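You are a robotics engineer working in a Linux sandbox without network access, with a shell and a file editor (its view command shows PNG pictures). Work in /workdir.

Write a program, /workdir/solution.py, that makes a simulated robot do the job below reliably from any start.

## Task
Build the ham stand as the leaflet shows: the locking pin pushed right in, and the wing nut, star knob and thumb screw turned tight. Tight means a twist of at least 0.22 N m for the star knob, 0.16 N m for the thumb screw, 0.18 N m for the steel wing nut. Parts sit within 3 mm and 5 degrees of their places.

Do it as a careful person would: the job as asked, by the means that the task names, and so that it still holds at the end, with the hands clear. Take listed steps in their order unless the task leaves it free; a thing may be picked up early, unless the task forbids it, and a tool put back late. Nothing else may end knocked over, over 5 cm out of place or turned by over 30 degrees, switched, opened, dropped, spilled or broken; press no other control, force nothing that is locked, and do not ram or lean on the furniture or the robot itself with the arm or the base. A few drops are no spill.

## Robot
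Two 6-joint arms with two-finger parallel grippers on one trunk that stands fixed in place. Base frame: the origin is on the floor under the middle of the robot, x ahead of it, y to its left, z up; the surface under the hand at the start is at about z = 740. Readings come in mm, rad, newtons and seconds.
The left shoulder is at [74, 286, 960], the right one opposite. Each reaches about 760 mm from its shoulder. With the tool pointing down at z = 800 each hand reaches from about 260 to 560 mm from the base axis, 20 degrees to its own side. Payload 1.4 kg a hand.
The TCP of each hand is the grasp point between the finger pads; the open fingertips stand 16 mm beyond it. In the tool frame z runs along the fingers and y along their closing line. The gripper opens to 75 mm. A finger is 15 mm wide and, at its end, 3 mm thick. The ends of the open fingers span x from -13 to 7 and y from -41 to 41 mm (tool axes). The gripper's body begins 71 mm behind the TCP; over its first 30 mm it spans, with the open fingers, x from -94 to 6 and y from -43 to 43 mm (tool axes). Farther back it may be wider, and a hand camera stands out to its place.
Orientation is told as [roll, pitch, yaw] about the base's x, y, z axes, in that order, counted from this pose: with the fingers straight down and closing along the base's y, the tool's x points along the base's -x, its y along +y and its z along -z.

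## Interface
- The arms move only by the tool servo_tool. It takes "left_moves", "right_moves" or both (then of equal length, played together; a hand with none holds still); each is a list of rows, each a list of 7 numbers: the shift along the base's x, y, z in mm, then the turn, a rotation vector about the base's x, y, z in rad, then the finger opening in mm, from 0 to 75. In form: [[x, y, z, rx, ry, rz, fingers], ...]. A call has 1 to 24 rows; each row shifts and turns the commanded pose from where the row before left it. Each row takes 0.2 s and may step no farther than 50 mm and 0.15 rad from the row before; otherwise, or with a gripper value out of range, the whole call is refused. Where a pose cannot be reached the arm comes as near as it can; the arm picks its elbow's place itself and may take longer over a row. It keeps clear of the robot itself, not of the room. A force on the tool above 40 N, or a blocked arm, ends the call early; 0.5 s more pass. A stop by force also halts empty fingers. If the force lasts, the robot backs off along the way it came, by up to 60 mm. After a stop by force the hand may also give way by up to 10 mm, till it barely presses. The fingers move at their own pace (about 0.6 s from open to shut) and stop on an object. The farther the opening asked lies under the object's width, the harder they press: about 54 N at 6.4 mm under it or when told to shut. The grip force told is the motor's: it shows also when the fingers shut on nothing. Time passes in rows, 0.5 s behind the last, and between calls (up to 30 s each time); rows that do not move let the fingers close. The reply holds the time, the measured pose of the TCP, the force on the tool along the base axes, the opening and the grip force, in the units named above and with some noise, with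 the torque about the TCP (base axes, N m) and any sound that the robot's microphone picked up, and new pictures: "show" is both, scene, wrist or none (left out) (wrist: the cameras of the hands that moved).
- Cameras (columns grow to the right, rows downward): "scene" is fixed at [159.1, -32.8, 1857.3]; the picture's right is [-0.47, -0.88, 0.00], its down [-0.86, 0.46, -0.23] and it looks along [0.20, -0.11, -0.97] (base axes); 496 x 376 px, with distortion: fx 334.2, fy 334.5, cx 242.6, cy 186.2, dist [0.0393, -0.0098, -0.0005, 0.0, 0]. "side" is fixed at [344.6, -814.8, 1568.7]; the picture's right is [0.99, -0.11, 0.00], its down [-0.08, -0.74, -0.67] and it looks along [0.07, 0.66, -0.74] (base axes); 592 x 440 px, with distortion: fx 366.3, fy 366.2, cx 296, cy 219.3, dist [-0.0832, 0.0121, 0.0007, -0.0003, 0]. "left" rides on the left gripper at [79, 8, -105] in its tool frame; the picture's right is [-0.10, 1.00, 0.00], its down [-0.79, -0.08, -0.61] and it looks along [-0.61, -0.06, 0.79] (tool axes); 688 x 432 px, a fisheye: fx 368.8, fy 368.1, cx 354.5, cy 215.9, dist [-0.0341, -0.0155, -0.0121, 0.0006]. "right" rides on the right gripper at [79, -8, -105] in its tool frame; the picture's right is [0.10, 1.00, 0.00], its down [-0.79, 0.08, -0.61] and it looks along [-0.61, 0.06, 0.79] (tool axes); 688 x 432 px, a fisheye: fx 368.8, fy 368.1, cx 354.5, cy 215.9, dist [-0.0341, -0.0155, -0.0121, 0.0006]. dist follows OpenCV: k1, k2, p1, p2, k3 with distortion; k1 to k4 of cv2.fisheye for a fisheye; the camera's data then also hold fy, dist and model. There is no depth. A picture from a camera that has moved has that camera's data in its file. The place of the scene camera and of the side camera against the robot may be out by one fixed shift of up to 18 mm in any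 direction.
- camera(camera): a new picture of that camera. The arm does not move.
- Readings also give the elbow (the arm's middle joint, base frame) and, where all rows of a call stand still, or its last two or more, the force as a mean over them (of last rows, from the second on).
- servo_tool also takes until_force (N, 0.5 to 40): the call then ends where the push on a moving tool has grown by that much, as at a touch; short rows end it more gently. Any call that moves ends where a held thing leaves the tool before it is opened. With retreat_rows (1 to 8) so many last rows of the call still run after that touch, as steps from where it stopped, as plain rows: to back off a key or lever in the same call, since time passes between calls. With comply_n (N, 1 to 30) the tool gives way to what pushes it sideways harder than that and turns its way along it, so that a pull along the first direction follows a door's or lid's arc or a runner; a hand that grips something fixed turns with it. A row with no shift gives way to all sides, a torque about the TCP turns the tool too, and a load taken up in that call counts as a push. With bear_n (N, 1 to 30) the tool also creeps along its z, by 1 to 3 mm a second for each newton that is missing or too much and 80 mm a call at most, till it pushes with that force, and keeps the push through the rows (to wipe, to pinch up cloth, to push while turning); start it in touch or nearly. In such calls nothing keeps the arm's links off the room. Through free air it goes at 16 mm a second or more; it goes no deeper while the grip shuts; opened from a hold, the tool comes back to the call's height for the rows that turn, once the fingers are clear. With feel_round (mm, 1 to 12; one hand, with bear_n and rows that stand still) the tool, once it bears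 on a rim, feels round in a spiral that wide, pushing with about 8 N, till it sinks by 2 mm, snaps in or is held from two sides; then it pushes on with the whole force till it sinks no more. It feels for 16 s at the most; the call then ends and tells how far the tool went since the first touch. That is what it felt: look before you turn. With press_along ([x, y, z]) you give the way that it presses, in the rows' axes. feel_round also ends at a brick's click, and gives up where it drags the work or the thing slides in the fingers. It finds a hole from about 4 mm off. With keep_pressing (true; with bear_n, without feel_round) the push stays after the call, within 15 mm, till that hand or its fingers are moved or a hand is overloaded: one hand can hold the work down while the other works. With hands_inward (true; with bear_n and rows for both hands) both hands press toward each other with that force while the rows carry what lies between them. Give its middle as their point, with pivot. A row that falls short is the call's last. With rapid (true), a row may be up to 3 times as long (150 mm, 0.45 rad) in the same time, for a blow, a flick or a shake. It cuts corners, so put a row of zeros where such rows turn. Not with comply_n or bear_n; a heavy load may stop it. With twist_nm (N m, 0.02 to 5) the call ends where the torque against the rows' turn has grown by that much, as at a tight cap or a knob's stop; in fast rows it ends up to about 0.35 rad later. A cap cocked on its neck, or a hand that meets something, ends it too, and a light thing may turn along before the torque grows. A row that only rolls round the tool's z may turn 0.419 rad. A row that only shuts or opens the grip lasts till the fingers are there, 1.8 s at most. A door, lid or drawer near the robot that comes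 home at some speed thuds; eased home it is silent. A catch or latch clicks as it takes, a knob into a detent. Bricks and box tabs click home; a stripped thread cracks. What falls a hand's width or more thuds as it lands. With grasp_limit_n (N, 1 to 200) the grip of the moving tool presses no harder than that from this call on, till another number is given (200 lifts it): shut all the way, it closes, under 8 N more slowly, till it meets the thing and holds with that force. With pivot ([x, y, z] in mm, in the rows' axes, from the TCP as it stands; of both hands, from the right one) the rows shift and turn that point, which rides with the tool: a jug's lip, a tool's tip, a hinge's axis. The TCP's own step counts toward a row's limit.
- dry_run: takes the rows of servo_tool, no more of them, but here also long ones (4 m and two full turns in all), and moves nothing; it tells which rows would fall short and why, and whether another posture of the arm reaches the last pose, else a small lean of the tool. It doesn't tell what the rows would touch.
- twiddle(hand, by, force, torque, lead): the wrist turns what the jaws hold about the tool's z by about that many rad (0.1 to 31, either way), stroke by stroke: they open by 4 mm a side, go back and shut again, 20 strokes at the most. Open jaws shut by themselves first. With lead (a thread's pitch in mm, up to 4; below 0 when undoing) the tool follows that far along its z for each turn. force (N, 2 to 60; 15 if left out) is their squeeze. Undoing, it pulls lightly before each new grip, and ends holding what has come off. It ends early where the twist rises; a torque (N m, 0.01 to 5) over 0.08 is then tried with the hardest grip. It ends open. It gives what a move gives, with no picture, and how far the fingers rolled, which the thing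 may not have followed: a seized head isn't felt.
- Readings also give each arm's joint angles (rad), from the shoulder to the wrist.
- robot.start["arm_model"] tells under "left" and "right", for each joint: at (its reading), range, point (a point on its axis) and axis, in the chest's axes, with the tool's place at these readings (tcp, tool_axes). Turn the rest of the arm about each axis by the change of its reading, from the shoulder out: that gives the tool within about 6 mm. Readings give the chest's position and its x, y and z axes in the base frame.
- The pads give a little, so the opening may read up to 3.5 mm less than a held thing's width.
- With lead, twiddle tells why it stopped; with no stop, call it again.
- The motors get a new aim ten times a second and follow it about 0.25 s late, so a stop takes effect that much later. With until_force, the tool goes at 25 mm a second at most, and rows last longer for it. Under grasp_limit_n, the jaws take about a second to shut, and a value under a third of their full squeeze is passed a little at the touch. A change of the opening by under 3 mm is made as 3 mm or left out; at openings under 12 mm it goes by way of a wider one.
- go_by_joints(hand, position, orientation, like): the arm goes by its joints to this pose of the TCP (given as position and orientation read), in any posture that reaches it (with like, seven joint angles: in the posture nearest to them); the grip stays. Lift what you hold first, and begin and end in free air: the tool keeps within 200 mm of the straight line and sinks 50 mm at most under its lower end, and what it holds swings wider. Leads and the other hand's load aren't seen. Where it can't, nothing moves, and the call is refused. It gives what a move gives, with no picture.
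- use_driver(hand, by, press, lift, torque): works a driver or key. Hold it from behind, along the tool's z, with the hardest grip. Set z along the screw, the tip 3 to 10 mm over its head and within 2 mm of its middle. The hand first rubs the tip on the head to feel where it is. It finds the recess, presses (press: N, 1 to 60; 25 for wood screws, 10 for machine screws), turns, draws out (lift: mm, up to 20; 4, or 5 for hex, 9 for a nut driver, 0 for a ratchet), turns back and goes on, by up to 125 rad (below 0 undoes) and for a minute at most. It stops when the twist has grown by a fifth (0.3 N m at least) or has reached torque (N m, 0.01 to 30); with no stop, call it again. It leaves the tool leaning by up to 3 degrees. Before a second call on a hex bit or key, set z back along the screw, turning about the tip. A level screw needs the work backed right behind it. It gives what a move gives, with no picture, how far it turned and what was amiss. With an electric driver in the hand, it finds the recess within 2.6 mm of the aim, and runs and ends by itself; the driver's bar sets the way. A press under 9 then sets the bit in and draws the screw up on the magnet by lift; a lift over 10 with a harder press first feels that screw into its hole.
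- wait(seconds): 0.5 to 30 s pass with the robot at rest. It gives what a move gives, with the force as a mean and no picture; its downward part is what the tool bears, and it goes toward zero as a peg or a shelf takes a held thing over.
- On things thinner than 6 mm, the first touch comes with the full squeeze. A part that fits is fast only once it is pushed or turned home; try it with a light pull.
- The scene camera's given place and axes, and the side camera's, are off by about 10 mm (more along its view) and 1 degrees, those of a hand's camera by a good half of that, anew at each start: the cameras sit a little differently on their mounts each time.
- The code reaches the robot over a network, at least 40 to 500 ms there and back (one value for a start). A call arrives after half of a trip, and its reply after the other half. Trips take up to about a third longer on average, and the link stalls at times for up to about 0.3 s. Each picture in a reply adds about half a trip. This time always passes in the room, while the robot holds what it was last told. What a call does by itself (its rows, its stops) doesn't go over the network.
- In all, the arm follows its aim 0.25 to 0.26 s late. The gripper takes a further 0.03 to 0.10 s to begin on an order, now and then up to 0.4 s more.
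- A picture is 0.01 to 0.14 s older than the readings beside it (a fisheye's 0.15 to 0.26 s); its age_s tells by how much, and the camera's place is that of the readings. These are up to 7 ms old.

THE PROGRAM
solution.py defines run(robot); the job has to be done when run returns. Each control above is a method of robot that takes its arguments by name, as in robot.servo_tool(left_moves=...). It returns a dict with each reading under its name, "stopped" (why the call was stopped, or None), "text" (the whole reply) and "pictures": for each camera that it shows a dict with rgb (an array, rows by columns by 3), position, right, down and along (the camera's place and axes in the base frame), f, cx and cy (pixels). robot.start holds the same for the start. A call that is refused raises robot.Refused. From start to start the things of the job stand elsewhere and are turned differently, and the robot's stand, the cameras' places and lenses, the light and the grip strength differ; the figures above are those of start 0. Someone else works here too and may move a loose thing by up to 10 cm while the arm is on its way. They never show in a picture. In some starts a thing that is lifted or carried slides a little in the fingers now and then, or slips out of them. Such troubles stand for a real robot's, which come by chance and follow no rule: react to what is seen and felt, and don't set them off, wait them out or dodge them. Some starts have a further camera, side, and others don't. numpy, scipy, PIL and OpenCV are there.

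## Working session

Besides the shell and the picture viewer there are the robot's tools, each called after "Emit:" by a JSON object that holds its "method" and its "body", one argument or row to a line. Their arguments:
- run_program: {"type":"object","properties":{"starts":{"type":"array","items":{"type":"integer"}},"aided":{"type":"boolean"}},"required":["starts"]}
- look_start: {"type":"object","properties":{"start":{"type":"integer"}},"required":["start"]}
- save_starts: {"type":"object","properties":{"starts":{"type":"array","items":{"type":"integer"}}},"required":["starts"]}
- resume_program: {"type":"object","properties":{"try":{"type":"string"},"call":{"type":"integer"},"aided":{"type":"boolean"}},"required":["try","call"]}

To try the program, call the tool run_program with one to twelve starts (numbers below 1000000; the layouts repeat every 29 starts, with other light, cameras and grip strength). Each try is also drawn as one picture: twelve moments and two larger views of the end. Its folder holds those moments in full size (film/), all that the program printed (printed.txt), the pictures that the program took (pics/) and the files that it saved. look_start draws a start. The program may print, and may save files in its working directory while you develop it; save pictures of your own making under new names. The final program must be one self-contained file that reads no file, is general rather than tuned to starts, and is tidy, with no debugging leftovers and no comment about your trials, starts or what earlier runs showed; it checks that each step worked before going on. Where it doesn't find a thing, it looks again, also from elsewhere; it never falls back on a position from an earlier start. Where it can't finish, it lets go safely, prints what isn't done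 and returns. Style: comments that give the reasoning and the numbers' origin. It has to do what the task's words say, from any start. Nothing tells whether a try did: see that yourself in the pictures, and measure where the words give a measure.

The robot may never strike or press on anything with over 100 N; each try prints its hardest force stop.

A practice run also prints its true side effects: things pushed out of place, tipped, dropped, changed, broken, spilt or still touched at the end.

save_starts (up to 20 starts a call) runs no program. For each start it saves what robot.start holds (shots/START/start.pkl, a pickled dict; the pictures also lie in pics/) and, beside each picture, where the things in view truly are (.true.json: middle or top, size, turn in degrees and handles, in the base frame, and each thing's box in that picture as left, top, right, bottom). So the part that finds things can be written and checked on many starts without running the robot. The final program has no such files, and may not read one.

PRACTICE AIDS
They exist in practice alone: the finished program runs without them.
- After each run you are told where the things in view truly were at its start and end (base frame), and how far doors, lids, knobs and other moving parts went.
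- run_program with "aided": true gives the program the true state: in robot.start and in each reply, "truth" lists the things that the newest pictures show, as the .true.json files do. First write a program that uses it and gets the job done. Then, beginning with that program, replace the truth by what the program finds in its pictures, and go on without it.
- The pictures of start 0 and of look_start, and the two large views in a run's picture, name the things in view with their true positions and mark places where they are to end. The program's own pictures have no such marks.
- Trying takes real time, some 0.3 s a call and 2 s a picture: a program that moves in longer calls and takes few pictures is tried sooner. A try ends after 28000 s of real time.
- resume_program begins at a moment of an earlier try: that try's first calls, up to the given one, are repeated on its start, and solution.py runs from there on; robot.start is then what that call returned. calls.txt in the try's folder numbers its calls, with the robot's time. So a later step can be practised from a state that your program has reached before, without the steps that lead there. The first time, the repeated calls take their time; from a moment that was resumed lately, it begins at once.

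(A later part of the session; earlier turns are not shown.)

```bash
cd /workdir; cat src/a_geometry.py src/b_parts.py
```

```text
import contextlib
import functools
import itertools

import cv2
import numpy as np
from numpy.lib.stride_tricks import sliding_window_view
from scipy.linalg import block_diag
from scipy.ndimage import maximum_filter
from scipy.spatial import ConvexHull
from scipy.spatial.distance import cdist
from scipy.spatial.transform import Rotation


class Trouble(Exception):
    """A step did not work."""


# ------------------------------------------------------------------ geometry
# Lengths are in mm, angles in rad. A pose is a 4 x 4 matrix; a twist is a
# shift followed by a rotation vector.

DEG = np.pi / 180
X, Y, Z = np.eye(3)


def rot(vector):
    """Rotation matrix of a rotation vector."""
    return cv2.Rodrigues(np.asarray(vector, float))[0]


def rotvec(matrix):
    return Rotation.from_matrix(matrix[:3, :3]).as_rotvec()


def pose(place=(0, 0, 0), turn=None):
    out = np.eye(4)
    out[:3, 3] = place
    if turn is not None:
        out[:3, :3] = turn if np.ndim(turn) == 2 else rot(turn)
    return out


def yawed(angle, place=(0, 0, 0)):
    return pose(place, angle * Z)


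def inv(a):
    return np.linalg.inv(a)


def apply(a, points):
    """Moves points by a pose, or by each of a stack of poses."""
    shift = a[..., :3, 3] if a.ndim == 2 else a[..., None, :3, 3]
    return np.asarray(points, float) @ np.swapaxes(a[..., :3, :3], -1, -2) + shift


def from_twist(twist):
    return pose(twist[:3], twist[3:])


def to_twist(a):
    return np.r_[a[:3, 3], rotvec(a)]


def adjoint(a):
    """Carries a small twist from the frame a into the frame that a is given in."""
    out = np.kron(np.eye(2), a[:3, :3])
    out[:3, 3:] = np.cross(a[:3, 3], a[:3, :3].T).T
    return out


def shifted(a, shift):
    """The pose moved along the base's axes."""
    return pose(shift) @ a


def turned(a, point, vector):
    """The pose turned about a point, both given in the base frame."""
    return pose(point, vector) @ pose(-np.asarray(point, float)) @ a


def between(a, b, share):
    """Straight line for the place, even turn for the axes."""
    turn = rot(share * rotvec(b[:3, :3] @ a[:3, :3].T))
    return pose(a[:3, 3] + share * (b[:3, 3] - a[:3, 3]), turn @ a[:3, :3])


def apart(a, b):
    """Distance and angle between two poses."""
    return norm(a[:3, 3] - b[:3, 3]), norm(rotvec(a[:3, :3].T @ b[:3, :3]))


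def norm(vector):
    return float(np.linalg.norm(vector))


def unit(vector):
    return vector / (np.linalg.norm(vector, axis=-1, keepdims=True) + 1e-12)


def wrap(angle, period=2 * np.pi):
    return (angle + period / 2) % period - period / 2


def heading(vector):
    return float(np.arctan2(vector[1], vector[0]))


class Solid:
    """A convex body, the hull of some points, less convex holes.

    A smooth one shows only its silhouette.
    """

    def __init__(self, points, holes=(), smooth=False):
        self.points, self.holes, self.smooth = np.asarray(points, float), holes, smooth
        hull = ConvexHull(self.points)
        first = np.unique(hull.equations.round(4) + 0.0, axis=0, return_index=True)[1]
        self.planes = hull.equations[first]
        self.edges = []
        for i, (corners, neighbours) in enumerate(zip(hull.simplices, hull.neighbors)):
            for k, j in enumerate(neighbours):
                n1, n2 = hull.equations[i, :3], hull.equations[j, :3]
                if i < j and n1 @ n2 < 0.9999:
                    self.edges.append((*np.delete(corners, k), n1, n2))

    def span(self, eye, rays, grow):
        """Where the rays eye + t * ray enter and leave the hull."""
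        height = self.planes[:, :3] @ eye + self.planes[:, 3] - grow
        rate = rays @ self.planes[:, :3].T + 1e-12
        t = -height / rate
        return (np.where(rate < 0, t, 0).max(axis=1).clip(0),
                np.where(rate > 0, t, 1).min(axis=1).clip(max=1))

    def hides(self, eye, rays, grow):
        enter, leave = self.span(eye, rays, grow)
        hit = enter < leave
        for hole in self.holes:
            index = np.flatnonzero(hit)
            a, b = hole.span(eye, rays[index], 0.1)
            hit[index[(a <= enter[index]) & (b >= leave[index])]] = False
        return hit

    def distance(self, points):
        """A lower bound of the distance to the hull; negative inside."""
        return (points @ self.planes[:, :3].T + self.planes[:, 3]).max(axis=-1)

    def gap(self, points):
        """The same, but a point in a hole is outside."""
        return np.max([self.distance(points)] + [-hole.distance(points) for hole in self.holes], axis=0)


class Model:
    """Solids in one frame, with points spread along their edges."""

    def __init__(self, solids, step=2.0):
        self.solids = solids
        rows = []
        for solid in solids:
            for body in (solid, *solid.holes):
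                for i, j, n1, n2 in body.edges:
                    a, b = body.points[i], body.points[j]
                    crease = n1 @ n2 < np.cos(35 * DEG) and not solid.smooth
                    if crease or body is solid:
                        count = max(1, round(norm(b - a) / step))
                        for share in (np.arange(count) + 0.5) / count:
                            rows.append([*(a + share * (b - a)), *unit(b - a), *n1, *n2,
                                         crease, body is not solid, norm(b - a) / count])
        rows = np.array(rows).reshape(-1, 15)
        self.points, self.tangents, self.n1, self.n2 = np.split(rows[:, :12], 4, axis=1)
        self.crease, self.of_hole, self.length = rows[:, 12] > 0, rows[:, 13] > 0, rows[:, 14]
        # Where two solids meet flush, one face of the edge is buried and no edge shows.
        def buried(direction):
            return self.distance(self.points + 0.2 * direction) < 0
        across = unit(self.n1 - self.n2)
        self.seam = (buried(across) | buried(-across)) & ~buried(self.n1 + self.n2) & ~self.of_hole
        corners = np.vstack([solid.points for solid in solids])
        self.corners = corners[ConvexHull(corners).vertices]
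        self.middle = (corners.min(axis=0) + corners.max(axis=0)) / 2
        self.radius = np.linalg.norm(corners - self.middle, axis=1).max()

    def hides(self, eye, points, grow=-0.15):
        hidden = np.zeros(len(points), bool)
        rays = points - eye
        # Only rays that pass through the bounding sphere can be blocked.
        t = (rays @ (self.middle - eye) / (rays ** 2).sum(axis=1)).clip(0, 1)
        near = np.linalg.norm(eye + t[:, None] * rays - self.middle, axis=1) < self.radius + 3
        for solid in self.solids:
            index = np.flatnonzero(near & ~hidden)
            if len(index):
                hidden[index] = solid.hides(eye, rays[index], grow)
        return hidden

    def outline(self, eye):
        """Indices of the edge points that show as an edge from the eye."""
        sight = eye - self.points
        front1, front2 = (self.n1 * sight).sum(axis=1) > 0, (self.n2 * sight).sum(axis=1) > 0
        index = np.flatnonzero((self.of_hole | (front1 != front2) | (self.crease & front1)) & ~self.seam)
        return index[~self.hides(eye, self.points[index])]

    def distance(self, points):
        return np.min([solid.distance(points) for solid in self.solids], axis=0)

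    def gap(self, points):
        return np.min([solid.gap(points) for solid in self.solids], axis=0)


class Group:
    """Models that move as one, each given with its pose."""

    def __init__(self, parts):
        self.parts = parts
        self.points = np.vstack([apply(where, model.points) for model, where in parts])
        self.tangents = np.vstack([model.tangents @ where[:3, :3].T for model, where in parts])
        self.length = np.concatenate([model.length for model, _ in parts])

    def outline(self, eye):
        shown, first = [], 0
        for model, where in self.parts:
            index = first + model.outline(apply(inv(where), eye))
            for other, back in ((other, inv(there)) for other, there in self.parts if other is not model):
                index = index[~other.hides(apply(back, eye), apply(back, self.points[index]), -0.3)]
            shown.append(index)
            first += len(model.points)
        return np.concatenate(shown)


def box(x, y, z):
    return np.array(list(itertools.product(x, y, z)), float)


def rounded(corners, radius):
    """Points of a box, given by its corners, with rounded edges."""
    ways = unit(box((0, 1), (0, 1), (0, 1))[1:])
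    return np.vstack([corner + np.sign(corner - corners.mean(axis=0)) * radius * (ways - 1) for corner in corners])


def both(half):
    return -half, half


def lathe(profile, centre=(0, 0), sides=24):
    """Points of a round body along z, from (radius, z) pairs."""
    angles = np.arange(sides) * 2 * np.pi / sides
    return np.array([[centre[0] + r * np.cos(a), centre[1] + r * np.sin(a), z]
                     for r, z in profile for a in angles])


def along_x(points):
    """Lays a body that was built along z along x."""
    return points[:, [2, 0, 1]]


def along_y(points):
    """Lays a body that was built along z along y."""
    return points[:, [0, 2, 1]]


def plate(outline, y):
    """A flat piece from its (x, z) outline and its span in y."""
    return np.array([[x, side, z] for x, z in outline for side in y], float)


# ------------------------------------------------------------------ the parts
# All sizes were measured on close pictures of the parts, to about 0.3 mm.

TABLE = 740.0
HALF_TURN = yawed(np.pi)
UPRIGHT = np.eye(4)


def on_table(model, where):
    return shifted(where, Z * (TABLE - apply(where, model.corners)[:, 2].min()))


class Kind:
    """What is known of a part before it is seen.

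    rests: the ways it can lie on the table, the last shaky of them too shaky to put it down so;
    perches: the ways it stands in the holder.
    same: turns that leave it as it is; alike: turns that change it little.
    pinches: (middle, closing line, width) of the places to take it by.
    weight: in N, from its volume; the arms' sag under it agrees.
    """

    def __init__(self, name, colour, solids, step, rests=(UPRIGHT,), shaky=0, perches=(),
                 same=(), alike=(), pinches=(), weight=0.0):
        self.name, self.colour, self.model, self.weight = name, colour, Model(solids, step), weight
        self.same, self.alike, self.pinches = [np.eye(4), *same], [np.eye(4), *alike], pinches
        self.rests = [on_table(self.model, rest) for rest in rests]
        self.stands = [rest @ turn for rest in self.rests[:len(rests) - shaky] for turn in self.same
                       if abs(apply(rest @ turn, self.model.corners)[:, 2].min() - TABLE) < 0.1]
        self.perches = [pose(Z * (TABLE + height)) for height in perches]
        cells = np.unique((self.model.points / 5).round(), axis=0, return_index=True)[1]
        self.skin, self.small = self.model.points[cells], bool(self.model.radius < 60)
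        # Points all over its surface, a fifteenth of its radius apart.
        step = self.model.radius / 15
        grid = self.model.middle + step * box(*[range(-15, 16)] * 3)
        self.cloud = grid[abs(self.model.gap(grid) + 0.25 * step) < 0.6 * step]


def lying(axis, degrees=90):
    return pose(turn=axis * degrees * DEG)


def mirrored(outline):
    return [(-x, z) for x, z in outline]


def bore(radius, z, centre=(0, 0)):
    return lathe([(radius, z[0]), (radius, z[1])], centre, 16)


def make_board():
    """Origin on the table under its middle, x toward the socket."""
    tray = Solid(box((-25, 95.3), both(46.1), (23.8, 24)))  # only its rim shows
    cross = [Solid(along_y(bore(4.6, (15.3 * side, 34.8 * side), (150, 44.5)))) for side in (-1, 1)]
    mortise = Solid(box((134.7, 165.3), both(15.3), (24, 64)))
    return Kind("board", "wood", [
        Solid(box(both(200), both(80), (6, 24)), [tray]),
        Solid(box((115.2, 184.8), both(34.8), (24, 64)), [mortise, *cross]),
        Solid(lathe([(4, 24), (4, 32), (3, 33)], (-150, 0), 16)),
        Solid(lathe([(3.2, 24), (3.2, 40.5), (1.7, 42)], (-68, 0), 16)),
    ], 3.0, rests=[], perches=[0], alike=[HALF_TURN])


def make_rest():
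    """Origin under the peg hole, x along the tail."""
    solids = [Solid(box((-30, 100), both(20), (0, 3)), [Solid(bore(4.1, (0, 3))), Solid(bore(3.2, (0, 3), (82, 0)))])]
    wing = np.array([(-30, 20, 15), (22.2, 20, 15), (-22, 58.2, 48.2), (14, 58.2, 48.2)])
    for side in (-1, 1):
        solids.append(Solid(box((-30, 51.5), (17 * side, 20 * side), (3, 15.8))))
        solids.append(Solid(np.vstack([wing, wing + (0, -2.1, 2.1)]) * (1, side, 1)))
        solids.append(Solid(lathe([(2.3, 3), (2.3, 17), (0.3, 23)], (18 * side, 0), 10), smooth=True))
    pinches = [((x, 0, 9), Y, 40) for x in (34, 44)]
    pinches += [((-2, 44 * side, 37.3), unit(np.array([0, -33.2 * side, 38.2])), 3) for side in (-1, 1)]
    return Kind("spiked rest", "steel", solids, 2.0, pinches=pinches, weight=2.3)


def make_nut():
    """Origin under the hub, wings along x."""
    wing = [(5, 1.3), (11.3, 4), (18, 12.3), (17.2, 18.8), (13.7, 21), (10.3, 20.3), (5, 9.7)]
    return Kind("wing nut", "steel", [
        Solid(lathe([(6.8, 0), (6.6, 10)], sides=20), [Solid(bore(3, (0, 10)))]),
        Solid(plate(wing, both(1.7))), Solid(plate(mirrored(wing), both(1.7))),
    ], 1.0, rests=[lying(X), UPRIGHT], same=[HALF_TURN],
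        pinches=[((0, 0, 15), X, 36), ((-13, 0, 15), Y, 3.4), ((13, 0, 15), Y, 3.4)], weight=0.2)


def make_upright():
    """Origin under its foot, the cross hole along y."""
    return Kind("upright", "wood", [
        Solid(np.vstack([box(both(13), both(13), (0,)), box(both(15), both(15), (4, 150))]),
              [Solid(along_y(bore(4.5, both(15), (0, 20.3))))]),
        Solid(np.vstack([box(both(9), both(9), (150, 165.5)), box(both(7), both(7), (169,))])),
        Solid(lathe([(3.5, 169), (3.5, 184), (2.5, 185)], sides=16)),
    ], 2.0, rests=[UPRIGHT, lying(X), lying(Y)], same=[HALF_TURN], alike=[yawed(90 * DEG)],
        pinches=[((0, 0, z), axis, 30) for z in (135, 100, 65) for axis in (X, Y)], weight=1.1)


def make_pin():
    """Origin where the shaft leaves the head, the shaft along y."""
    return Kind("locking pin", "wood", [
        Solid(rounded(box(both(10.6), (-25.7, 0), both(10.6)), 2.5), smooth=True),
        Solid(along_y(lathe([(3.7, 0), (3.7, 58.8), (2.2, 60.3)], sides=16)), smooth=True),
    ], 1.5, same=[lying(Y, angle) for angle in (90, 180, 270)],
        pinches=[((0, y, 0), axis, 21.6) for axis in (X, Z) for y in (-13, -19)]
        + [((0, y, 0), rot(roll * DEG * Y) @ X, 7.6) for y in (10, 20) for roll in (-36, -24, 0, 24, 36)], weight=0.1)


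def make_arm():
    """Origin under the big hole, the small one toward -x."""
    holes = [Solid(box(both(9.1), both(9.1), (0, 20))), Solid(box((-86.1, -73.9), both(6.1), (0, 20)))]
    return Kind("wooden arm", "wood", [Solid(box((-105, 25), both(20), (0, 20)), holes)], 2.0,
                same=[pose((0, 0, 20), np.pi * X)], alike=[yawed(np.pi, (-80, 0, 0))],
                pinches=[((x, 0, 10), Y, 40) for x in (-20, -45, -90)] + [((x, 0, 10), Z, 20) for x in (-40, -95)],
                weight=0.75)


def make_knob():
    """Origin under the hub. Its lobes are rounded, so only their silhouette counts; the pads hold it best by two lobes' tips."""
    lobe = np.array([[r * np.cos(a * DEG), side * r * np.sin(a * DEG), 0]
                     for r, a in ((20.3, 4), (19.3, 12), (16.7, 32)) for side in (-1, 1)] + [[-3, 0, 0]])
    lobe = np.vstack([lobe + 9.5 * Z, lobe + 19.8 * Z, 0.75 * lobe + 23 * Z])
    turns = [yawed(angle * DEG) for angle in range(0, 360, 60)]
    solids = [Solid(lathe([(14.3, 0), (14.3, 9.5)]), smooth=True)]
    solids += [Solid(apply(turn, lobe), smooth=True) for turn in turns]
    return Kind("star knob", "dark", solids, 1.5, same=turns[1:], alike=[yawed(30 * DEG)],
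                pinches=[((0, 0, 14), turn[:3, 0], 37.6) for turn in turns[:3]], weight=0.3)


def make_ring():
    """Origin on top of the square peg, the ring's axis along x."""
    def hoop(radius):
        return along_x(lathe([(radius, -11), (radius, 11)], (0, 42), 48))
    band = [((0, 33.7 * np.sin(a), 42 + 33.7 * np.cos(a)), X, 22) for a in np.array([0, 50, -50, 90, -90]) * DEG]
    return Kind("hoof ring", "steel", [
        Solid(hoop(35.5), [Solid(hoop(32))]),
        Solid(box(both(11), both(9.4), (74, 86)), [Solid(bore(3.8, (76, 86)))]),
        Solid(box(both(11), both(11), (0, 8.3))),
        Solid(np.vstack([box(both(6), both(6), (-14.5, 0)), box(both(4), both(4), (-18,))])),
    ], 2.0, rests=[lying(Y)], perches=[45], same=[HALF_TURN], pinches=[*band, ((0, 0, 81), Y, 18.8)], weight=2.2)


def make_screw():
    """Origin at the tip, the paddle along x."""
    paddle = [(8.4, 44), (17, 52), (17, 60.7), (15.5, 63.3), (12, 65)]
    return Kind("thumb screw", "steel", [
        Solid(lathe([(2.9, 0), (3.65, 1), (3.65, 38)], sides=16)),
        Solid(lathe([(8.1, 38), (8.1, 44)], sides=20)),
        Solid(plate(paddle + mirrored(paddle), both(2.2))),
    ], 1.2, rests=[lying(X), UPRIGHT], shaky=1, perches=[7], same=[HALF_TURN],
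        pinches=[((0, 0, 56), X, 34), ((0, 0, 56), Y, 4.4), ((0, 0, 29), X, 7.3), ((0, 0, 18), X, 7.3)], weight=0.45)


def make_holder():
    holes = [Solid(box((-81, -49), both(16), (5, 45))), Solid(bore(4.4, (7, 45), (70, 0)))]
    return Kind("holder", "wood", [Solid(box(both(95), both(40), (0, 45)), holes)], 3.0, alike=[HALF_TURN])


def make_leaflet():
    """Origin under the middle of its lower edge; it leans back along y. Made 12 mm too big, as it is only kept clear of."""
    foot, top = box(both(222), (-12, 205), (0, 8)), box(both(222), (180, 205), (275,))
    return Kind("leaflet", "steel", [Solid(np.vstack([foot, top]))], 8.0)


BOARD, REST, NUT, POST, PIN = make_board(), make_rest(), make_nut(), make_upright(), make_pin()
ARM, KNOB, RING, SCREW = make_arm(), make_knob(), make_ring(), make_screw()
HOLDER, LEAFLET = make_holder(), make_leaflet()

# ------------------------------------------------------------------ the hand
# A finger, measured on its silhouette: at each z of the tool its back edge
# and its thickness. Its front edge is straight, at x = 7, and its inner face
# draws back by 3 mm from tip to root.

FINGER_Z = np.array([16, 4.4, -10.2, -52.2])
FINGER_BACK = np.array([-3.4, -16.7, -29, -63.6])
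FINGER_THICK = np.array([2.5, 4.4, 6.4, 21.5])


def finger_faces(z):
    """y of the inner and the outer face of a shut finger."""
    inner = 3.07 * (16 - z) / 70 - 0.15
    return inner, inner + np.interp(-z, -FINGER_Z, FINGER_THICK)


@functools.lru_cache(maxsize=None)
def fingers(opening):
    solids = []
    for side in (-1, 1):
        levels = [box((back, 6.9), side * (opening / 2 + np.array(finger_faces(z))), (z,))
                  for z, back in zip(FINGER_Z, FINGER_BACK)]
        solids += [Solid(np.vstack(levels[:3]), smooth=True), Solid(np.vstack(levels[2:]), smooth=True)]
    return Model(solids)


PALM = Model([Solid(box((-94, 9), both(66), (-100, -50)))], 50)


@functools.lru_cache(maxsize=None)
def hand_body(opening):
    """The hand as an obstacle to the other one: fingers, their roots, palm and motors, camera."""
    return Model([*fingers(opening).solids, Solid(box((-97, 9), both(max(opening / 2 + 26, 46)), (-100, -48))),
                  Solid(lathe([(34, -100), (34, -200)], (-44, 0), 8)), Solid(box((-15, 103), both(25), (-130, -96)))], 50)


@functools.lru_cache(maxsize=None)
def hand_balls(opening):
    """Balls (x, y, z, radius) that cover the hand, finest at the fingertips."""
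    balls = []
    for z in (16, 12, 8, 3, -3, -10, -20, -30, -41):
        back = np.interp(-z, -FINGER_Z, FINGER_BACK)
        for x in np.linspace(back, 7, int((7 - back) / (5 if z > -12 else 12)) + 2):
            balls += [(x, side * (opening / 2 + y), z, 0) for y in finger_faces(z) for side in (-1, 1)]
    balls += [(x, side * (opening / 2 + y), -57, 8)                    # the fingers' roots
              for x in np.linspace(-87, 0, 7) for y in (10, 17) for side in (-1, 1)]
    balls += [(x, y, -80, 17) for x in (-78, -55, -33, -10) for y in (-28, 0, 28)]
    balls += [(-44, 0, z, 32) for z in (-115, -145)]                   # the motors
    balls += [(x, 0, -121, 7) for x in (0, 20, 40, 60)]                # the camera's rod
    balls += [(86, y, -113, 17) for y in (-8, 8)]                      # the camera
    balls = np.array(balls)
    # The hand's turn is less sure than its place, so the balls grow toward the wrist.
    balls[:, 3] += 0.03 * (16 - balls[:, 2])
    return balls
```

```bash
cd /workdir; cat src/c_vision.py src/d_belief.py
```

```text
# ------------------------------------------------------------------ pictures

class View:
    """A hand camera's picture with its fisheye lens. The camera's frame is right, down, along."""

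    def __init__(self, picture):
        self.rgb = np.asarray(picture["rgb"])
        self.size = np.array(self.rgb.shape[1::-1])
        self.focal = np.array([picture["f"], picture["fy"]])
        self.centre = np.array([picture["cx"], picture["cy"]])
        self.dist = np.asarray(picture["dist"], float)
        axes = np.column_stack([picture[name] for name in ("right", "down", "along")])
        self.told = pose(picture["position"], Rotation.from_matrix(axes).as_matrix())
        # In logarithms a shadow shifts the first channel only, and a colour
        # cast adds a constant; the 12 keeps the grain of dark parts small.
        r, g, b = np.moveaxis(np.log(self.rgb.astype(np.float32) + 12), 2, 0)
        self.channels = cv2.GaussianBlur(np.dstack([(r + g + b) / 3, r - g, g - b]), (0, 0), 0.6)

    def project(self, points):
        x, y, z = np.moveaxis(points, -1, 0)
        k, radius = self.dist, np.hypot(x, y) + 1e-9
        angle = np.arctan2(radius, z)
        a2 = np.minimum(angle, 1.15) ** 2
        scale = angle * (1 + a2 * (k[0] + a2 * (k[1] + a2 * (k[2] + a2 * k[3])))) / radius
        return np.stack([x * scale, y * scale], axis=-1) * self.focal + self.centre

    def inside(self, pixels, margin=4):
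        # The lens's circle ends about 355 px from the middle.
        return (((pixels > margin) & (pixels < self.size - 1 - margin)).all(axis=-1)
                & (np.linalg.norm(pixels - self.centre, axis=-1) < 345))


def sample(image, pixels):
    pixels = pixels.astype(np.float32)
    return cv2.remap(image, pixels[..., 0], pixels[..., 1], cv2.INTER_LINEAR,
                     borderMode=cv2.BORDER_REPLICATE)


class Edges:
    """A model's visible edges in one view, and the picture's contrast across them."""

    STEP = 0.5  # px between samples across an edge

    def __init__(self, view, model, seen, others, reach):
        eye = inv(seen)[:3, 3]
        index = model.outline(eye)
        points = apply(seen, model.points[index])
        keep = view.inside(view.project(points))
        for other, other_seen, grow in others:
            back = inv(other_seen)
            keep[keep] = ~other.hides(back[:3, 3], apply(back, points[keep]), grow)
        self.index, points = index[keep], points[keep]
        self.view, self.points = view, model.points[self.index]
        self.pixels = view.project(points)
        along = view.project(points + 0.1 * model.tangents[self.index] @ seen[:3, :3].T) - self.pixels
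        # A point stands for as many pixels of edge as it covers, up to the
        # 5 px over which its contrast is averaged.
        self.weight = np.minimum(10 * np.linalg.norm(along, axis=1) * model.length[self.index], 5) / 5
        along = unit(along)
        self.normals = along @ [[0, 1], [-1, 0]]
        self.offsets = np.arange(-reach - 2, reach + 2.1, self.STEP)
        self.contrast = np.zeros((len(points), len(self.offsets)), np.float32)
        if len(points):
            line = self.pixels[:, None] + self.offsets[:, None] * self.normals[:, None]
            colour = sum(sample(view.channels, line + s * along[:, None]) for s in (-2, -1, 0, 1, 2)) / 5
            step = (colour[:, 4:] - colour[:, :-4]) * np.float32([1, 2.5, 1.5])
            self.contrast[:, 2:-2] = np.linalg.norm(step, axis=2)

    def shift(self, seen):
        """How far each point moves across its edge when the model is seen at this pose."""
        return ((self.view.project(apply(seen, self.points)) - self.pixels) * self.normals).sum(axis=1)


def peaks(contrast, offsets):
    """Offsets and strengths (0 to 1) of the contrast's maxima along each line."""
    a, b, c = contrast[:, :-2], contrast[:, 1:-1], contrast[:, 2:]
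    top = (b > a) & (b >= c)
    place = offsets[1:-1] + Edges.STEP * 0.5 * (a - c) / np.minimum(a - 2 * b + c, -1e-6) * top
    # Grain and wood figure give steps of about 0.05; true edges mostly over 0.15.
    return place, np.where(top, b ** 2 / (b ** 2 + 0.12 ** 2), 0)


def search(slopes, place, strength, weight, mean, reach, rng):
    """The state, in units of its prior, that lays the most points on edges."""
    grid = np.arange(-reach, reach + 0.1, 0.5)
    hits = np.zeros((len(place), len(grid)), np.float32)
    rows, columns = np.nonzero(strength)
    cells = np.round((place[rows, columns] + reach) * 2).astype(int).clip(0, len(grid) - 1)
    hits[rows, cells] = strength[rows, columns]
    hits[:, [0, -1]] = 0
    some = rng.permutation(len(place))[:250]
    hits, slopes, weight = hits[some], slopes[some], weight[some] * len(place) / len(some)
    states, spread = mean[None], 1.0
    for width in np.geomspace(max(reach / 8, 1), 0.8, 5):
        field = hits
        for k in range(1, int(4 * width) + 1):
            near = cv2.dilate(hits, np.ones((1, 2 * k + 1), np.uint8))
            field = np.maximum(field, near * np.float32(np.exp(-0.5 * (k / 2 / width) ** 2)))
        steps = rng.standard_normal((800, len(mean))) * spread
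        if len(states) > 1:
            # Stay within a few widths in the picture, but roam where the picture says little.
            values, axes = np.linalg.eigh(slopes.T @ slopes / len(slopes))
            steps = steps * np.minimum(1, 1.2 * width / spread / np.sqrt(values.clip(1e-9))) @ axes.T
        states = np.vstack([states, states[rng.integers(len(states), size=len(steps))] + steps])
        cells = (np.float32(2 * states) @ np.float32(slopes.T) + (2 * reach + 0.5)).clip(0, len(grid) - 1).astype(np.int32)
        score = field.ravel()[cells + np.arange(len(slopes), dtype=np.int32) * len(grid)] @ weight - 1.0 * ((states - mean) ** 2).sum(axis=1)
        states, spread = states[np.argsort(-score)[:25]], spread * 0.7
    return states[0]


class Fit:
    """Fits a model's pose in one view to the edges, starting from a guess.

    prior is the covariance of the guess, as a twist in the model's frame;
    others lists what may hide the model, as (model, pose in the camera, margin).
    """

    def __init__(self, view, model, guess, prior, others):
        root = np.linalg.cholesky(prior)
        state, rng = np.zeros(6), np.random.default_rng(0)
        self.twist, self.covariance, self.seen = np.zeros(6), prior, guess
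        self.count = self.score = self.support = self.evidence = self.surprise = 0.0
        # The search reaches three times as far as the guess is unsure.
        edges = Edges(view, model, guess, others, 0)
        if edges.weight.sum() < 3:
            return
        spread = 10 * np.percentile(np.linalg.norm([edges.shift(guess @ from_twist(0.1 * axis)) for axis in root.T], axis=0), 75)
        reaches = [reach for reach in (min(round(3 * spread), 45), 10) if 6 < reach <= 3 * spread + 1]
        for stage, reach in enumerate(reaches + [5, 4]):
            edges = Edges(view, model, guess @ from_twist(root @ state), others, reach)
            if edges.weight.sum() < 3:
                return
            slopes = np.column_stack([100 * edges.shift(guess @ from_twist(root @ (state + 0.01 * axis)))
                                      for axis in np.eye(6)])
            place, strength = peaks(edges.contrast, edges.offsets)
            step = np.zeros(6)
            if stage < max(len(reaches), 1) and spread > 1:
                step = search(slopes, place, strength, edges.weight, -state, reach, rng)
            for width in (1.5, 1.2, 1.0, 0.8, 0.7, 0.6, 0.6, 0.6):
                miss = place - (slopes @ step)[:, None]
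                chance = strength * np.exp(-0.5 * (miss / width) ** 2)
                total = chance.sum(axis=1)
                miss = (chance * miss).sum(axis=1) / (total + 1e-9)
                # Neighbouring points share their errors, so each counts as 1 px of noise.
                trust = edges.weight * total ** 2 / (total + 0.1) / np.maximum(total, 0.5)
                information = slopes.T @ (slopes * trust[:, None]) + np.eye(6)
                step = step + np.linalg.solve(information, slopes.T @ (trust * miss) - state - step)
            state = state + step
        self.twist, self.covariance = root @ state, root @ np.linalg.inv(information) @ root.T
        self.seen, self.surprise = guess @ from_twist(self.twist), float(state @ state)
        self.count, self.score = float(edges.weight.sum()), float(edges.weight @ chance.max(axis=1))
        self.support = self.score / self.count
        # A wrong pose still finds edges under about a third of its points.
        self.evidence = self.score - 0.35 * self.count - 0.5 * self.surprise


# ------------------------------------------------------------------ what is believed
# The arms' errors, the cameras' mounts and the poses of all things share one
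# Kalman filter, so that a picture of one thing also corrects the rest.

class Belief:
    def __init__(self):
        self.covariance, self.members = np.zeros((0, 0)), []

    def join(self, member, sigma):
        start = len(self.covariance)
        self.covariance = block_diag(self.covariance, np.diag(np.square(sigma)))
        self.members.append(member)
        return slice(start, len(self.covariance))

    def predict(self, slopes):
        return slopes @ self.covariance @ slopes.T

    def learn(self, slopes, prior, mean, covariance):
        """A quantity that depends on the state went from (0, prior) to (mean, covariance)."""
        gain = np.linalg.solve(prior, slopes @ self.covariance).T
        self.covariance -= gain @ (prior - covariance) @ gain.T
        self.covariance = (self.covariance + self.covariance.T) / 2
        for member in self.members:
            member.correct((gain @ mean)[member.slot])

    def fade(self, slot, keep, noise):
        """Scales some errors by keep and adds noise (a covariance) to them."""
        self.covariance[slot] *= np.reshape(keep, (-1, 1))
        self.covariance[:, slot] *= keep
        self.covariance[slot, slot] += noise


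class Frame:
    """An uncertain pose, given in its parent's frame (None: the base frame)."""

    def __init__(self, belief, parent, local, sigma):
        self.belief, self.parent, self.local = belief, parent, local
        self.slot = belief.join(self, sigma)

    @property
    def pose(self):
        return self.parent.pose @ self.local if self.parent else self.local

    def slopes(self):
        """How the state's errors move this frame, as a twist in its own axes."""
        out = np.zeros((6, len(self.belief.covariance)))
        out[:, self.slot] = np.eye(6)
        return out + adjoint(inv(self.local)) @ self.parent.slopes() if self.parent else out

    def slopes_in(self, other):
        return self.slopes() - adjoint(inv(self.pose) @ other.pose) @ other.slopes()

    def correct(self, step):
        self.local = self.local @ from_twist(step)

    def blur(self, sigma, about=None, keep=1.0):
        """Makes the pose less sure, by a spread that is given in the frame about."""
        root = np.diag(sigma) if about is None else adjoint(inv(self.pose) @ about) * sigma
        self.belief.fade(self.slot, keep, root @ root.T)

    @contextlib.contextmanager
    def suppose(self, parent, local):
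        """Thinks of it for a while as being somewhere else."""
        was, (self.parent, self.local) = (self.parent, self.local), (parent, local)
        try:
            yield
        finally:
            self.parent, self.local = was

    def put(self, parent, where, sigma, about=None):
        """Forgets the old pose; where is given in the base frame."""
        self.parent, self.local = parent, inv(parent.pose) @ where if parent else where
        self.blur(sigma, about, keep=0.0)


class Thing(Frame):
    def __init__(self, table, kind):
        super().__init__(table.belief, table, np.eye(4), np.ones(6))
        self.table, self.kind, self.model = table, kind, kind.model
        self.lost, self.unseen = True, 0

    @property
    def middle(self):
        return apply(self.pose, self.model.middle)

    @property
    def doubt(self):
        """By how many mm it may be off on its parent."""
        lever = np.diag([1, 1, 1] + [self.model.radius] * 3) @ adjoint(pose(-self.model.middle))
        return np.sqrt(np.trace(lever @ self.belief.covariance[self.slot, self.slot] @ lever.T))

    def nudge(self, scale=1.0):
        """Allows for what may befall it: to slide and swing between the pads, to slide on the table, to rock on its host."""
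        size, middle = self.model.radius, pose(self.middle)
        if self.parent is self.table:
            shift = 3 + size / 50
            self.blur(scale * np.array([shift, shift, 0.5, 0.5 / size, 0.5 / size, shift / size]), middle)
        elif isinstance(self.parent, Thing):
            self.blur(scale * np.array([1, 1, 1, 0.03, 0.03, max(0.03, 2 / size)]))
        else:
            self.blur(scale * np.array([4, 0.15, 4, 0.02, 0.2, 0.02]), self.parent.pose @ pose(8 * Z))

    def jolt(self):
        """It was pushed at: it may have rocked in its play, and so may all that it stands on."""
        if isinstance(self.parent, Thing):
            self.blur([0.05, 0.05, 0.05, 0.005, 0.005, 0.004])
            self.parent.jolt()
        else:
            self.nudge(0.08)

    def lose(self):
        """It has fallen; till it is found it is taken to lie under where it was."""
        rest = (self.kind.rests + self.kind.perches)[0]
        self.lay(shifted(rest, (self.middle - apply(rest, self.model.middle)) * (1, 1, 0)), 30, 0.5)
        self.lost = True

    def lay(self, where, shift, turn):
        """It lies on the table, so its height is known; a small thing may lie askew, a big one can't."""
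        tilt, self.lost = min(40 / self.model.radius ** 2, 0.06), False
        self.put(self.table, where, [shift, shift, 0.5, tilt, tilt, turn], pose(apply(where, self.model.middle)))
```

```bash
cd /workdir; cat src/e_arm.py
```

```text
# ------------------------------------------------------------------ the arms
# Link lengths and joint ranges are those of robot.start["arm_model"]. The
# third of the seven joint readings never moves and is left out.

LOWER = np.array([-2.583, -1.535, 0.035, -1.535, 0.035, -2.059])
UPPER = np.array([3.019, 2.059, 3.054, 1.535, 3.106, 2.059])
TOOL_DOWN = np.diag([-1.0, 1.0, -1.0])
UPPER_ARM, FOREARM, FOREARM_BEND = 264.0, np.hypot(245, 60), np.arctan2(60, 245)
WRIST_DROP, WRIST_IN_TOOL = 74.0, np.array([-44, 0, -166.3])
OPEN = 75.0


def about_axis(axis, angle):
    return Rotation.from_rotvec(np.reshape(angle, (-1, 1)) * axis).as_matrix().reshape(*np.shape(angle), 3, 3)


def forward(side, joints):
    """Tool poses, and the shoulder, elbow, two wrist points and wrist motor, for any stack of joint angles."""
    q1, q2, q3, q4, q5, q6 = np.moveaxis(joints, -1, 0)
    yaw, fore, hand = -side * q1, q2 + q3 - np.pi / 2 - FOREARM_BEND, q2 + q3 + q4 - np.pi
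    out = np.cumsum([20 + 0 * q1, UPPER_ARM * np.sin(q2), FOREARM * np.cos(fore),
                     -WRIST_DROP * np.sin(hand), 72 * np.cos(hand)], axis=0)
    up = np.cumsum([960 + 0 * q1, UPPER_ARM * np.cos(q2), -FOREARM * np.sin(fore),
                    -WRIST_DROP * np.cos(hand), -72 * np.sin(hand)], axis=0)
    points = np.moveaxis(np.stack([60 + out * np.cos(yaw), 300 * side + out * np.sin(yaw), up], axis=-1), 0, -2)
    tools = np.zeros((*np.shape(q1), 4, 4))
    tools[..., :3, :3] = (about_axis(Z, yaw) @ about_axis(Y, hand) @ about_axis(X, side * (q5 - np.pi / 2))
                          @ about_axis(Z, side * q6) @ TOOL_DOWN)
    tools[..., :3, 3] = points[..., 3, :] - tools[..., :3, :3] @ WRIST_IN_TOOL
    tools[..., 3, 3] = 1
    return tools, points


def inverse(side, tools):
    """Joint angles for any stack of tool poses, and their room to the nearest limit (below 0: out of reach)."""
    wrist = tools[..., :3, 3] + tools[..., :3, :3] @ WRIST_IN_TOOL - (60, 300 * side, 960)
    yaw = np.arctan2(wrist[..., 1], wrist[..., 0])
    cos, sin = np.cos(yaw)[..., None], np.sin(yaw)[..., None]
    x, y, z = np.moveaxis(tools[..., :3, :3] @ TOOL_DOWN, -2, 0)
    x, y = cos * x + sin * y, cos * y - sin * x
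    hand = np.arctan2(x[..., 2], z[..., 2])
    out = np.hypot(wrist[..., 0], wrist[..., 1]) - 20 + WRIST_DROP * np.sin(hand)
    up = wrist[..., 2] + WRIST_DROP * np.cos(hand)
    fold = (out ** 2 + up ** 2 - UPPER_ARM ** 2 - FOREARM ** 2) / (2 * UPPER_ARM * FOREARM)
    elbow = np.arccos(fold.clip(-1, 1))
    q2 = np.arctan2(out, up) - np.arctan2(FOREARM * np.sin(elbow), UPPER_ARM + FOREARM * np.cos(elbow))
    q3 = elbow + FOREARM_BEND
    joints = np.stack([-side * yaw, q2, q3, wrap(hand + np.pi - q2 - q3),
                       np.pi / 2 - side * np.arcsin(y[..., 2].clip(-1, 1)),
                       side * np.arctan2(y[..., 0], y[..., 1])], axis=-1)
    # A nearly straight elbow, a wrist folded by 80 degrees and a wrist over the shoulder count as limits too.
    return joints, np.min([np.minimum(joints - LOWER, UPPER - joints).min(axis=-1), 2 * (0.95 - fold),
                           1.4 - abs(joints[..., 4] - np.pi / 2), wrist[..., 0] / 200 - 0.1], axis=0)


def jacobian(side, joints):
    """The tool's twist in its own axes for a turn of each joint."""
    tools = forward(side, joints + np.vstack([np.zeros(6), 1e-5 * np.eye(6)]))[0]
    change = inv(tools[0]) @ tools[1:] / 1e-5
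    return np.vstack([change[:, :3, 3].T, change[:, 2, 1], change[:, 0, 2], change[:, 1, 0]])


def gravity(side, joints):
    """Torque of the arm's weight on each joint in N m, from rough link masses."""
    tools, points = forward(side, joints + np.vstack([np.zeros(6), 1e-5 * np.eye(6)]))
    energy = points[..., 2] @ [0, 1.25, 0.7, 0.6, 0] + 0.7 * apply(tools, [(-40, 0, -90)])[:, 0, 2]
    return -9.81e-3 * (energy[1:] - energy[0]) / 1e-5


def tool_pose(place, yaw=0.0, pitch=0.0):
    """The fingers point down, then lean forward by pitch; then all turns about the vertical."""
    return pose(place, rot(yaw * Z) @ rot(-pitch * Y) @ TOOL_DOWN)


class Friction:
    """How far each motor trails its command: an offset that drifts, and friction either way.

    A small Kalman filter per joint learns the offset and the friction's scale.
    """

    # From slow test moves, in rad: the lag at no load and per N m, and its scatter from move to move.
    IDLE = np.array([6.5, 4, 4, 11, 11, 11]) / 1000
    PER_LOAD = np.array([0, 2.3, 2.8, 6, 12, 0]) / 1000
    SCATTER = np.array([2, 1.8, 2.8, 3.3, 2.2, 2]) / 1000

    def __init__(self, side):
        self.side = side
        self.state, self.doubt = np.tile([0.0, 1.0], (6, 1)), np.tile(np.diag([0.005, 0.2]) ** 2, (6, 1, 1))

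    @property
    def offset(self):
        return self.state[:, 0]

    def slopes(self, motors, way):
        return np.column_stack([np.ones(6), way * (self.IDLE + self.PER_LOAD * abs(gravity(self.side, motors)))])

    def lag(self, motors, way=np.zeros(6)):
        """How far the command must lead motors that go this way (-1, 1; 0 leaves them at ease)."""
        return (self.slopes(motors, way) * self.state).sum(axis=1)

    def blur(self, amount):
        self.doubt += (self.SCATTER[:, None, None] * np.diag([1, 0]) + np.diag([0, 0.005])) ** 2 * amount

    def learn(self, motors, way, lag):
        slopes = self.slopes(motors, way)
        spread = np.einsum("jab,jb->ja", self.doubt, slopes)
        gain = spread * (abs(way) / ((slopes * spread).sum(axis=1) + self.SCATTER ** 2))[:, None]
        self.state += gain * (lag - self.lag(motors, way)).clip(-0.03, 0.03)[:, None]
        self.doubt -= gain[:, :, None] * spread[:, None]


class Arm:
    """One arm, steered by the true angles of its links.

    A link stands off its motor by a zero error, by the gear's play and by
    sag; these are learnt from pictures. A motor stands off its command by
    friction; that is learnt from the readings.
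    """

    # Half the play in rad, from slow test moves.
    PLAY = np.array([3.1, 1.5, 0.5, 2.2, 5.2, 8.5]) / 1000
    # N m per rad, from pressing on the table.
    STIFFNESS = np.array([80, 80, 80, 10, 10, 10])
    # What the model leaves unexplained; it changes as a joint moves.
    WOBBLE = np.array([1.5, 1.5, 2, 3, 4, 4]) / 1000

    def __init__(self, robot, belief, name):
        self.robot, self.belief, self.name = robot, belief, name
        self.side = side = 1 if name == "left" else -1
        self.errors = np.concatenate([np.zeros(6), self.PLAY, np.zeros(12)])
        self.slot = belief.join(self, np.concatenate([
            [0.03] * 6, 0.4 * self.PLAY + 0.0005, [1e-6, 0.001, 0.002, 0.01, 0.01, 1e-6], self.WOBBLE]))
        # The camera's place as told; its true mount is off by some mm, most along its view.
        along = unit(np.array([-0.6094, -0.0599 * side, 0.7906]))
        down = unit(np.cross(along, [-0.0978 * side, 0.9952, 0]))
        self.told_mount = pose((79, 7.85 * side, -104.85), np.column_stack([np.cross(down, along), down, along]))
        self.camera = Frame(belief, self, self.told_mount, [3.5, 3.5, 7, 0.008, 0.008, 0.008])
        self.slack = np.zeros(6)        # where each link is within its play, -1 to 1
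        self.friction = Friction(side)
        self.held, self.grip, self.order = None, None, OPEN
        self.motors = self.read_motors(robot.start)
        self.read(robot.start)
        self.anchor()

    # -- where it is

    def read_motors(self, reply):
        axes = Rotation.from_euler("xyz", reply[self.name + "_orientation"]).as_matrix() @ TOOL_DOWN
        by_pose = inverse(self.side, pose(reply[self.name + "_position"], axes))[0]
        # Both kinds of reading carry some 0.5 mrad of noise.
        return (by_pose + np.delete(reply[self.name + "_joint angles"], 2)) / 2

    def read(self, reply):
        self.opening = reply[self.name + "_opening"]
        self.force, self.torque = np.array(reply[self.name + "_ft_force"]), np.array(reply[self.name + "_torque"])
        self.track(self.read_motors(reply))

    def track(self, motors):
        """Takes up a move of the motors: the play first, then the links follow."""
        step, self.motors = motors - self.motors, motors
        self.slack = (self.slack - step / self.errors[6:12].clip(0.0005)).clip(-1, 1)
        keep = np.exp(-abs(step) / 0.4 - np.minimum(abs(step) / 0.03, 0.2))
        self.shake(keep, np.sqrt(1 - keep ** 2))

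    def shake(self, keep=0, spread=1):
        """Keeps a share of the wobble and adds some that is new."""
        self.belief.fade(slice(self.slot.stop - 6, self.slot.stop), keep, np.diag((spread * self.WOBBLE) ** 2))
        self.errors[-6:] *= keep

    def features(self, motors, slack):
        return np.hstack([np.eye(6), np.diag(slack), np.diag(gravity(self.side, motors)), np.eye(6)])

    @property
    def joints(self):
        return self.motors + self.features(self.motors, self.slack) @ self.errors

    @property
    def pose(self):
        return forward(self.side, self.joints)[0]

    @property
    def load(self):
        return self.held and (self.held.kind, self.held.local)

    def slopes(self):
        out = np.zeros((6, len(self.belief.covariance)))
        out[:, self.slot] = jacobian(self.side, self.joints) @ self.features(self.motors, self.slack)
        return out

    def correct(self, step):
        self.errors += step

    def solve(self, tools):
        """Link angles for tool poses, and the room that they leave the motors."""
        joints, room = inverse(self.side, tools)
        motors = joints - self.errors[:6]
        return joints, np.minimum(room, np.minimum(motors - LOWER, UPPER - motors).min(axis=-1))

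    # -- moving it

    def anchor(self):
        """Rows only add to the command, which is unknown at the start and after a stop. A move by joints sets it outright."""
        self.command, tool = self.motors, forward(self.side, self.motors)[0]
        angles = Rotation.from_matrix(tool[:3, :3] @ TOOL_DOWN).as_euler("xyz")
        try:
            self.read(self.robot.go_by_joints(hand=self.name, position=tool[:3, 3].tolist(), orientation=angles.tolist(),
                                              like=np.insert(self.motors, 2, 0).tolist()))
        except self.robot.Refused:
            note('anchor refused')
            self.friction.blur(50)

    def recover(self):
        """Over thousands of rows the command drifts from what they add up to, and that is learnt as an offset. This clears both."""
        note('recover', self.name, self.friction.offset.round(3))
        self.anchor()
        self.friction.offset[:] = 0
        self.friction.blur(5)

    def send(self, commands, opening=None, **options):
        """Plays motor commands, a row each unless the step is too long. Returns why it stopped, if it did."""
        self.order = self.order if opening is None else opening
        steps = [self.command]
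        for command in commands:
            command = command.clip(LOWER + 0.003, UPPER - 0.003)
            distance, angle = apart(*forward(self.side, np.array([steps[-1], command]))[0])
            count = int(max(distance / 42, angle / 0.125, abs(command - steps[-1]).max() / 0.125)) + 1
            steps += list(np.linspace(steps[-1], command, count + 1)[1:])
        for first in range(0, len(steps) - 1, 24):
            part = np.array(steps[first:first + 25])
            tools = forward(self.side, part)[0]
            rows = [[*(b[:3, 3] - a[:3, 3]), *rotvec(b[:3, :3] @ a[:3, :3].T), self.order]
                    for a, b in zip(tools, tools[1:])]
            reply = self.robot.servo_tool(**{self.name + "_moves": np.array(rows).tolist()}, **options)
            stopped = reply["stopped"] or next((name for name in reply if "out of reach" in name), None)
            if not stopped:
                for command in part[1:-1]:  # the way the motors took decides where the play lies
                    low, high = (command - self.lag(command, way) for way in (1, -1))
                    if ((self.motors < low - 0.02) | (self.motors > high + 0.02)).any():
                        self.track(self.motors.clip(low - 0.02, high + 0.02))
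            self.read(reply)
            self.command, self.reply = part[-1], reply
            if stopped:
                self.read(self.robot.wait(seconds=0.5))
                self.anchor()
            self.feel()
            if stopped:
                return stopped
        return None

    def feel(self):
        """The fingers tell whether what they held is still there."""
        thing = self.held
        if thing and not self.grip.holds(min(self.opening, self.grip.width)):
            if self.opening < 0.5:
                self.held = None
                thing.lose()
                raise Trouble(f"the {thing.kind.name} has slipped out of the hand")
            self.grip = Grasp(self.grip.tool, self.opening, self.grip.depth, self.grip.opening - self.opening)
            raise Trouble(f"the {thing.kind.name} has shifted in the hand")

    def sag(self, motors):
        """How far the command must lead the motors to carry what the hand holds."""
        if not self.held:
            return 0
        tools = forward(self.side, motors + np.vstack([np.zeros(6), 1e-5 * np.eye(6)]))[0]
        heights = apply(tools, [apply(self.held.local, self.held.model.middle)])[:, 0, 2] / 1000
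        return self.held.kind.weight * (heights[1:] - heights[0]) / 1e-5 / self.STIFFNESS

    def lag(self, motors, way=np.zeros(6)):
        return self.friction.lag(motors, way) + self.sag(motors)

    def commands(self, path):
        """Motor commands that take the links through these angles, and the way each motor goes last."""
        out, way, here = [], np.zeros(6), self.joints
        motors, slack = self.motors, self.slack
        for joints in path:
            moving = abs(joints - here) > 0.0003
            turn = np.where(moving, np.sign(joints - here), way)
            slack = np.where(moving, -turn, slack)
            if (turn != way).any() and not out:  # take up the friction first, so that all joints start together
                out.append(motors + self.lag(motors, turn))
            way, here = turn, np.where(moving, joints, here)
            motors = np.where(moving, joints - self.features(motors, slack) @ self.errors, motors)
            motors = np.where(moving, joints - self.features(motors, slack) @ self.errors, motors)
            out.append(motors + self.lag(motors, way))
        return out, way, motors

    def levers(self, point):
        """How a point of the tool moves, along the base's axes, for a turn of each joint."""
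        return self.pose[:3, :3] @ (adjoint(pose(-np.asarray(point, float))) @ jacobian(self.side, self.joints))[:3]

    def strain(self, force, point=(0, 0, 16)):
        """How far the command must lead the motors for a point of the tool to press with a force."""
        return force @ self.levers(point) / 1000 / self.STIFFNESS

    def follow(self, path, opening=None, free=True, lead=0.0, **options):
        """Moves along link angles. In free air the lag that remains is friction, and is learnt."""
        if not len(path):
            return "out of reach"
        start = self.motors
        commands, way, _ = self.commands(path)
        commands = [command + lead for command in commands]
        stopped = self.send(commands + commands[-1:], opening, **options)
        self.friction.blur(0.15 + 8 * norm(self.motors - start))
        if free and not stopped:
            crept = np.sign(self.motors - start) * (abs(self.motors - start) > 0.004)
            self.friction.learn(self.motors, np.where(way == 0, crept, way), self.command - self.motors - self.sag(self.motors))
        return stopped

    def relax(self, opening=None, rows=1, **options):
        """Sets the command where the motors are, so that they neither press nor creep."""
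        return self.send([self.motors + self.lag(self.motors)] * rows, opening, **options)

    def clasp(self, opening, **options):
        """Works the fingers with the arm at rest."""
        self.send([self.command] * 2, opening, **options)

    def through(self, tools):
        """Link angles through some tool poses, as far as these are in reach."""
        joints, room = self.solve(np.array(tools))
        return joints[np.minimum.accumulate(room > min(-0.01, self.solve(self.pose)[1] - 0.01))]

    def line(self, goal, step=8.0):
        """Link angles along the straight line to a tool pose."""
        start = self.pose
        distance, angle = apart(start, goal)
        count = int(max(distance / step, angle * 150 / step)) + 1
        return self.through([between(start, goal, k / count) for k in range(1, count + 1)])

    def settle(self, goal, within=0.7, point=(0, 0, 0), loose=None):
        """Brings a point of the tool within so many mm of its place at a pose near by; along loose it may miss thrice that.

        Each joint that moves stops a little at random, so only as few of them move as it takes.
        """
        weights = np.diag([1, 1, 1, 35, 35, 35.0])
        if loose is not None:
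            loose = goal[:3, :3].T @ loose
            weights[:3, :3] -= 2 / 3 * np.outer(loose, loose)
        weights = weights @ adjoint(pose(-np.asarray(point, float)))
        subsets = np.array(list(itertools.product((0, 1), repeat=6))[1:])
        for _ in range(8):
            miss = weights @ to_twist(inv(self.pose) @ goal)
            if norm(miss) < within:
                break
            slopes = weights @ jacobian(self.side, self.joints)
            steps = np.linalg.pinv(slopes * subsets[:, None]) @ miss
            scatter = (slopes ** 2).sum(axis=0) * Friction.SCATTER ** 2
            left = ((steps @ slopes.T - miss) ** 2).sum(axis=1) + subsets @ scatter
            path = np.linspace(self.joints, self.joints + steps[left.argmin()], int(norm(miss) / 8) + 2)[1:]
            if left.min() > 0.75 * miss @ miss or self.follow(path):
                break

    def nimble(self, point):
        """The joint turns that shift a point of the tool by a mm, as far as that goes without shoulder and elbow.

        Going to and fro under their load, these two would sink.
        """
        share = np.array([0.5, 0, 0, 1, 1, 1])
        slopes = self.levers(point) * share
        return np.linalg.solve(slopes @ slopes.T + 40 ** 2 * np.eye(3), slopes) * share

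    def wiggle(self, goal, way, radius, point, press=0.0):
        """Goes slowly to a pose while a point of the tool circles about the way, so that what meets a rim slips into its hole.

        The point bears along the way as if told to go press mm farther. A goal that much deeper
        would not do: the wrist gives most, and as it swings back the point would skid off.
        """
        start, shares = self.pose, np.linspace(0, 1, 23)[1:]
        radii = radius * np.minimum(1, np.minimum(4 * shares, 8 * (1 - shares)))
        circles = about_axis(way, 20 * shares + np.random.uniform(0, 2 * np.pi)) @ unit(np.cross(way, (1, 2, 3))) * radii[:, None]
        lead = self.strain(way, point)
        turns = circles @ self.nimble(point) + np.outer(np.minimum(6 * shares, 1), lead * press / (way @ self.levers(point) @ lead))
        path = self.through([between(start, goal, share) for share in shares])
        self.follow(path + turns[:len(path)], free=False)

    def look(self):
        self.relax(rows=2, show="wrist")  # the picture is up to 0.26 s older than the readings
        return View(self.reply["pictures"][self.name])
```

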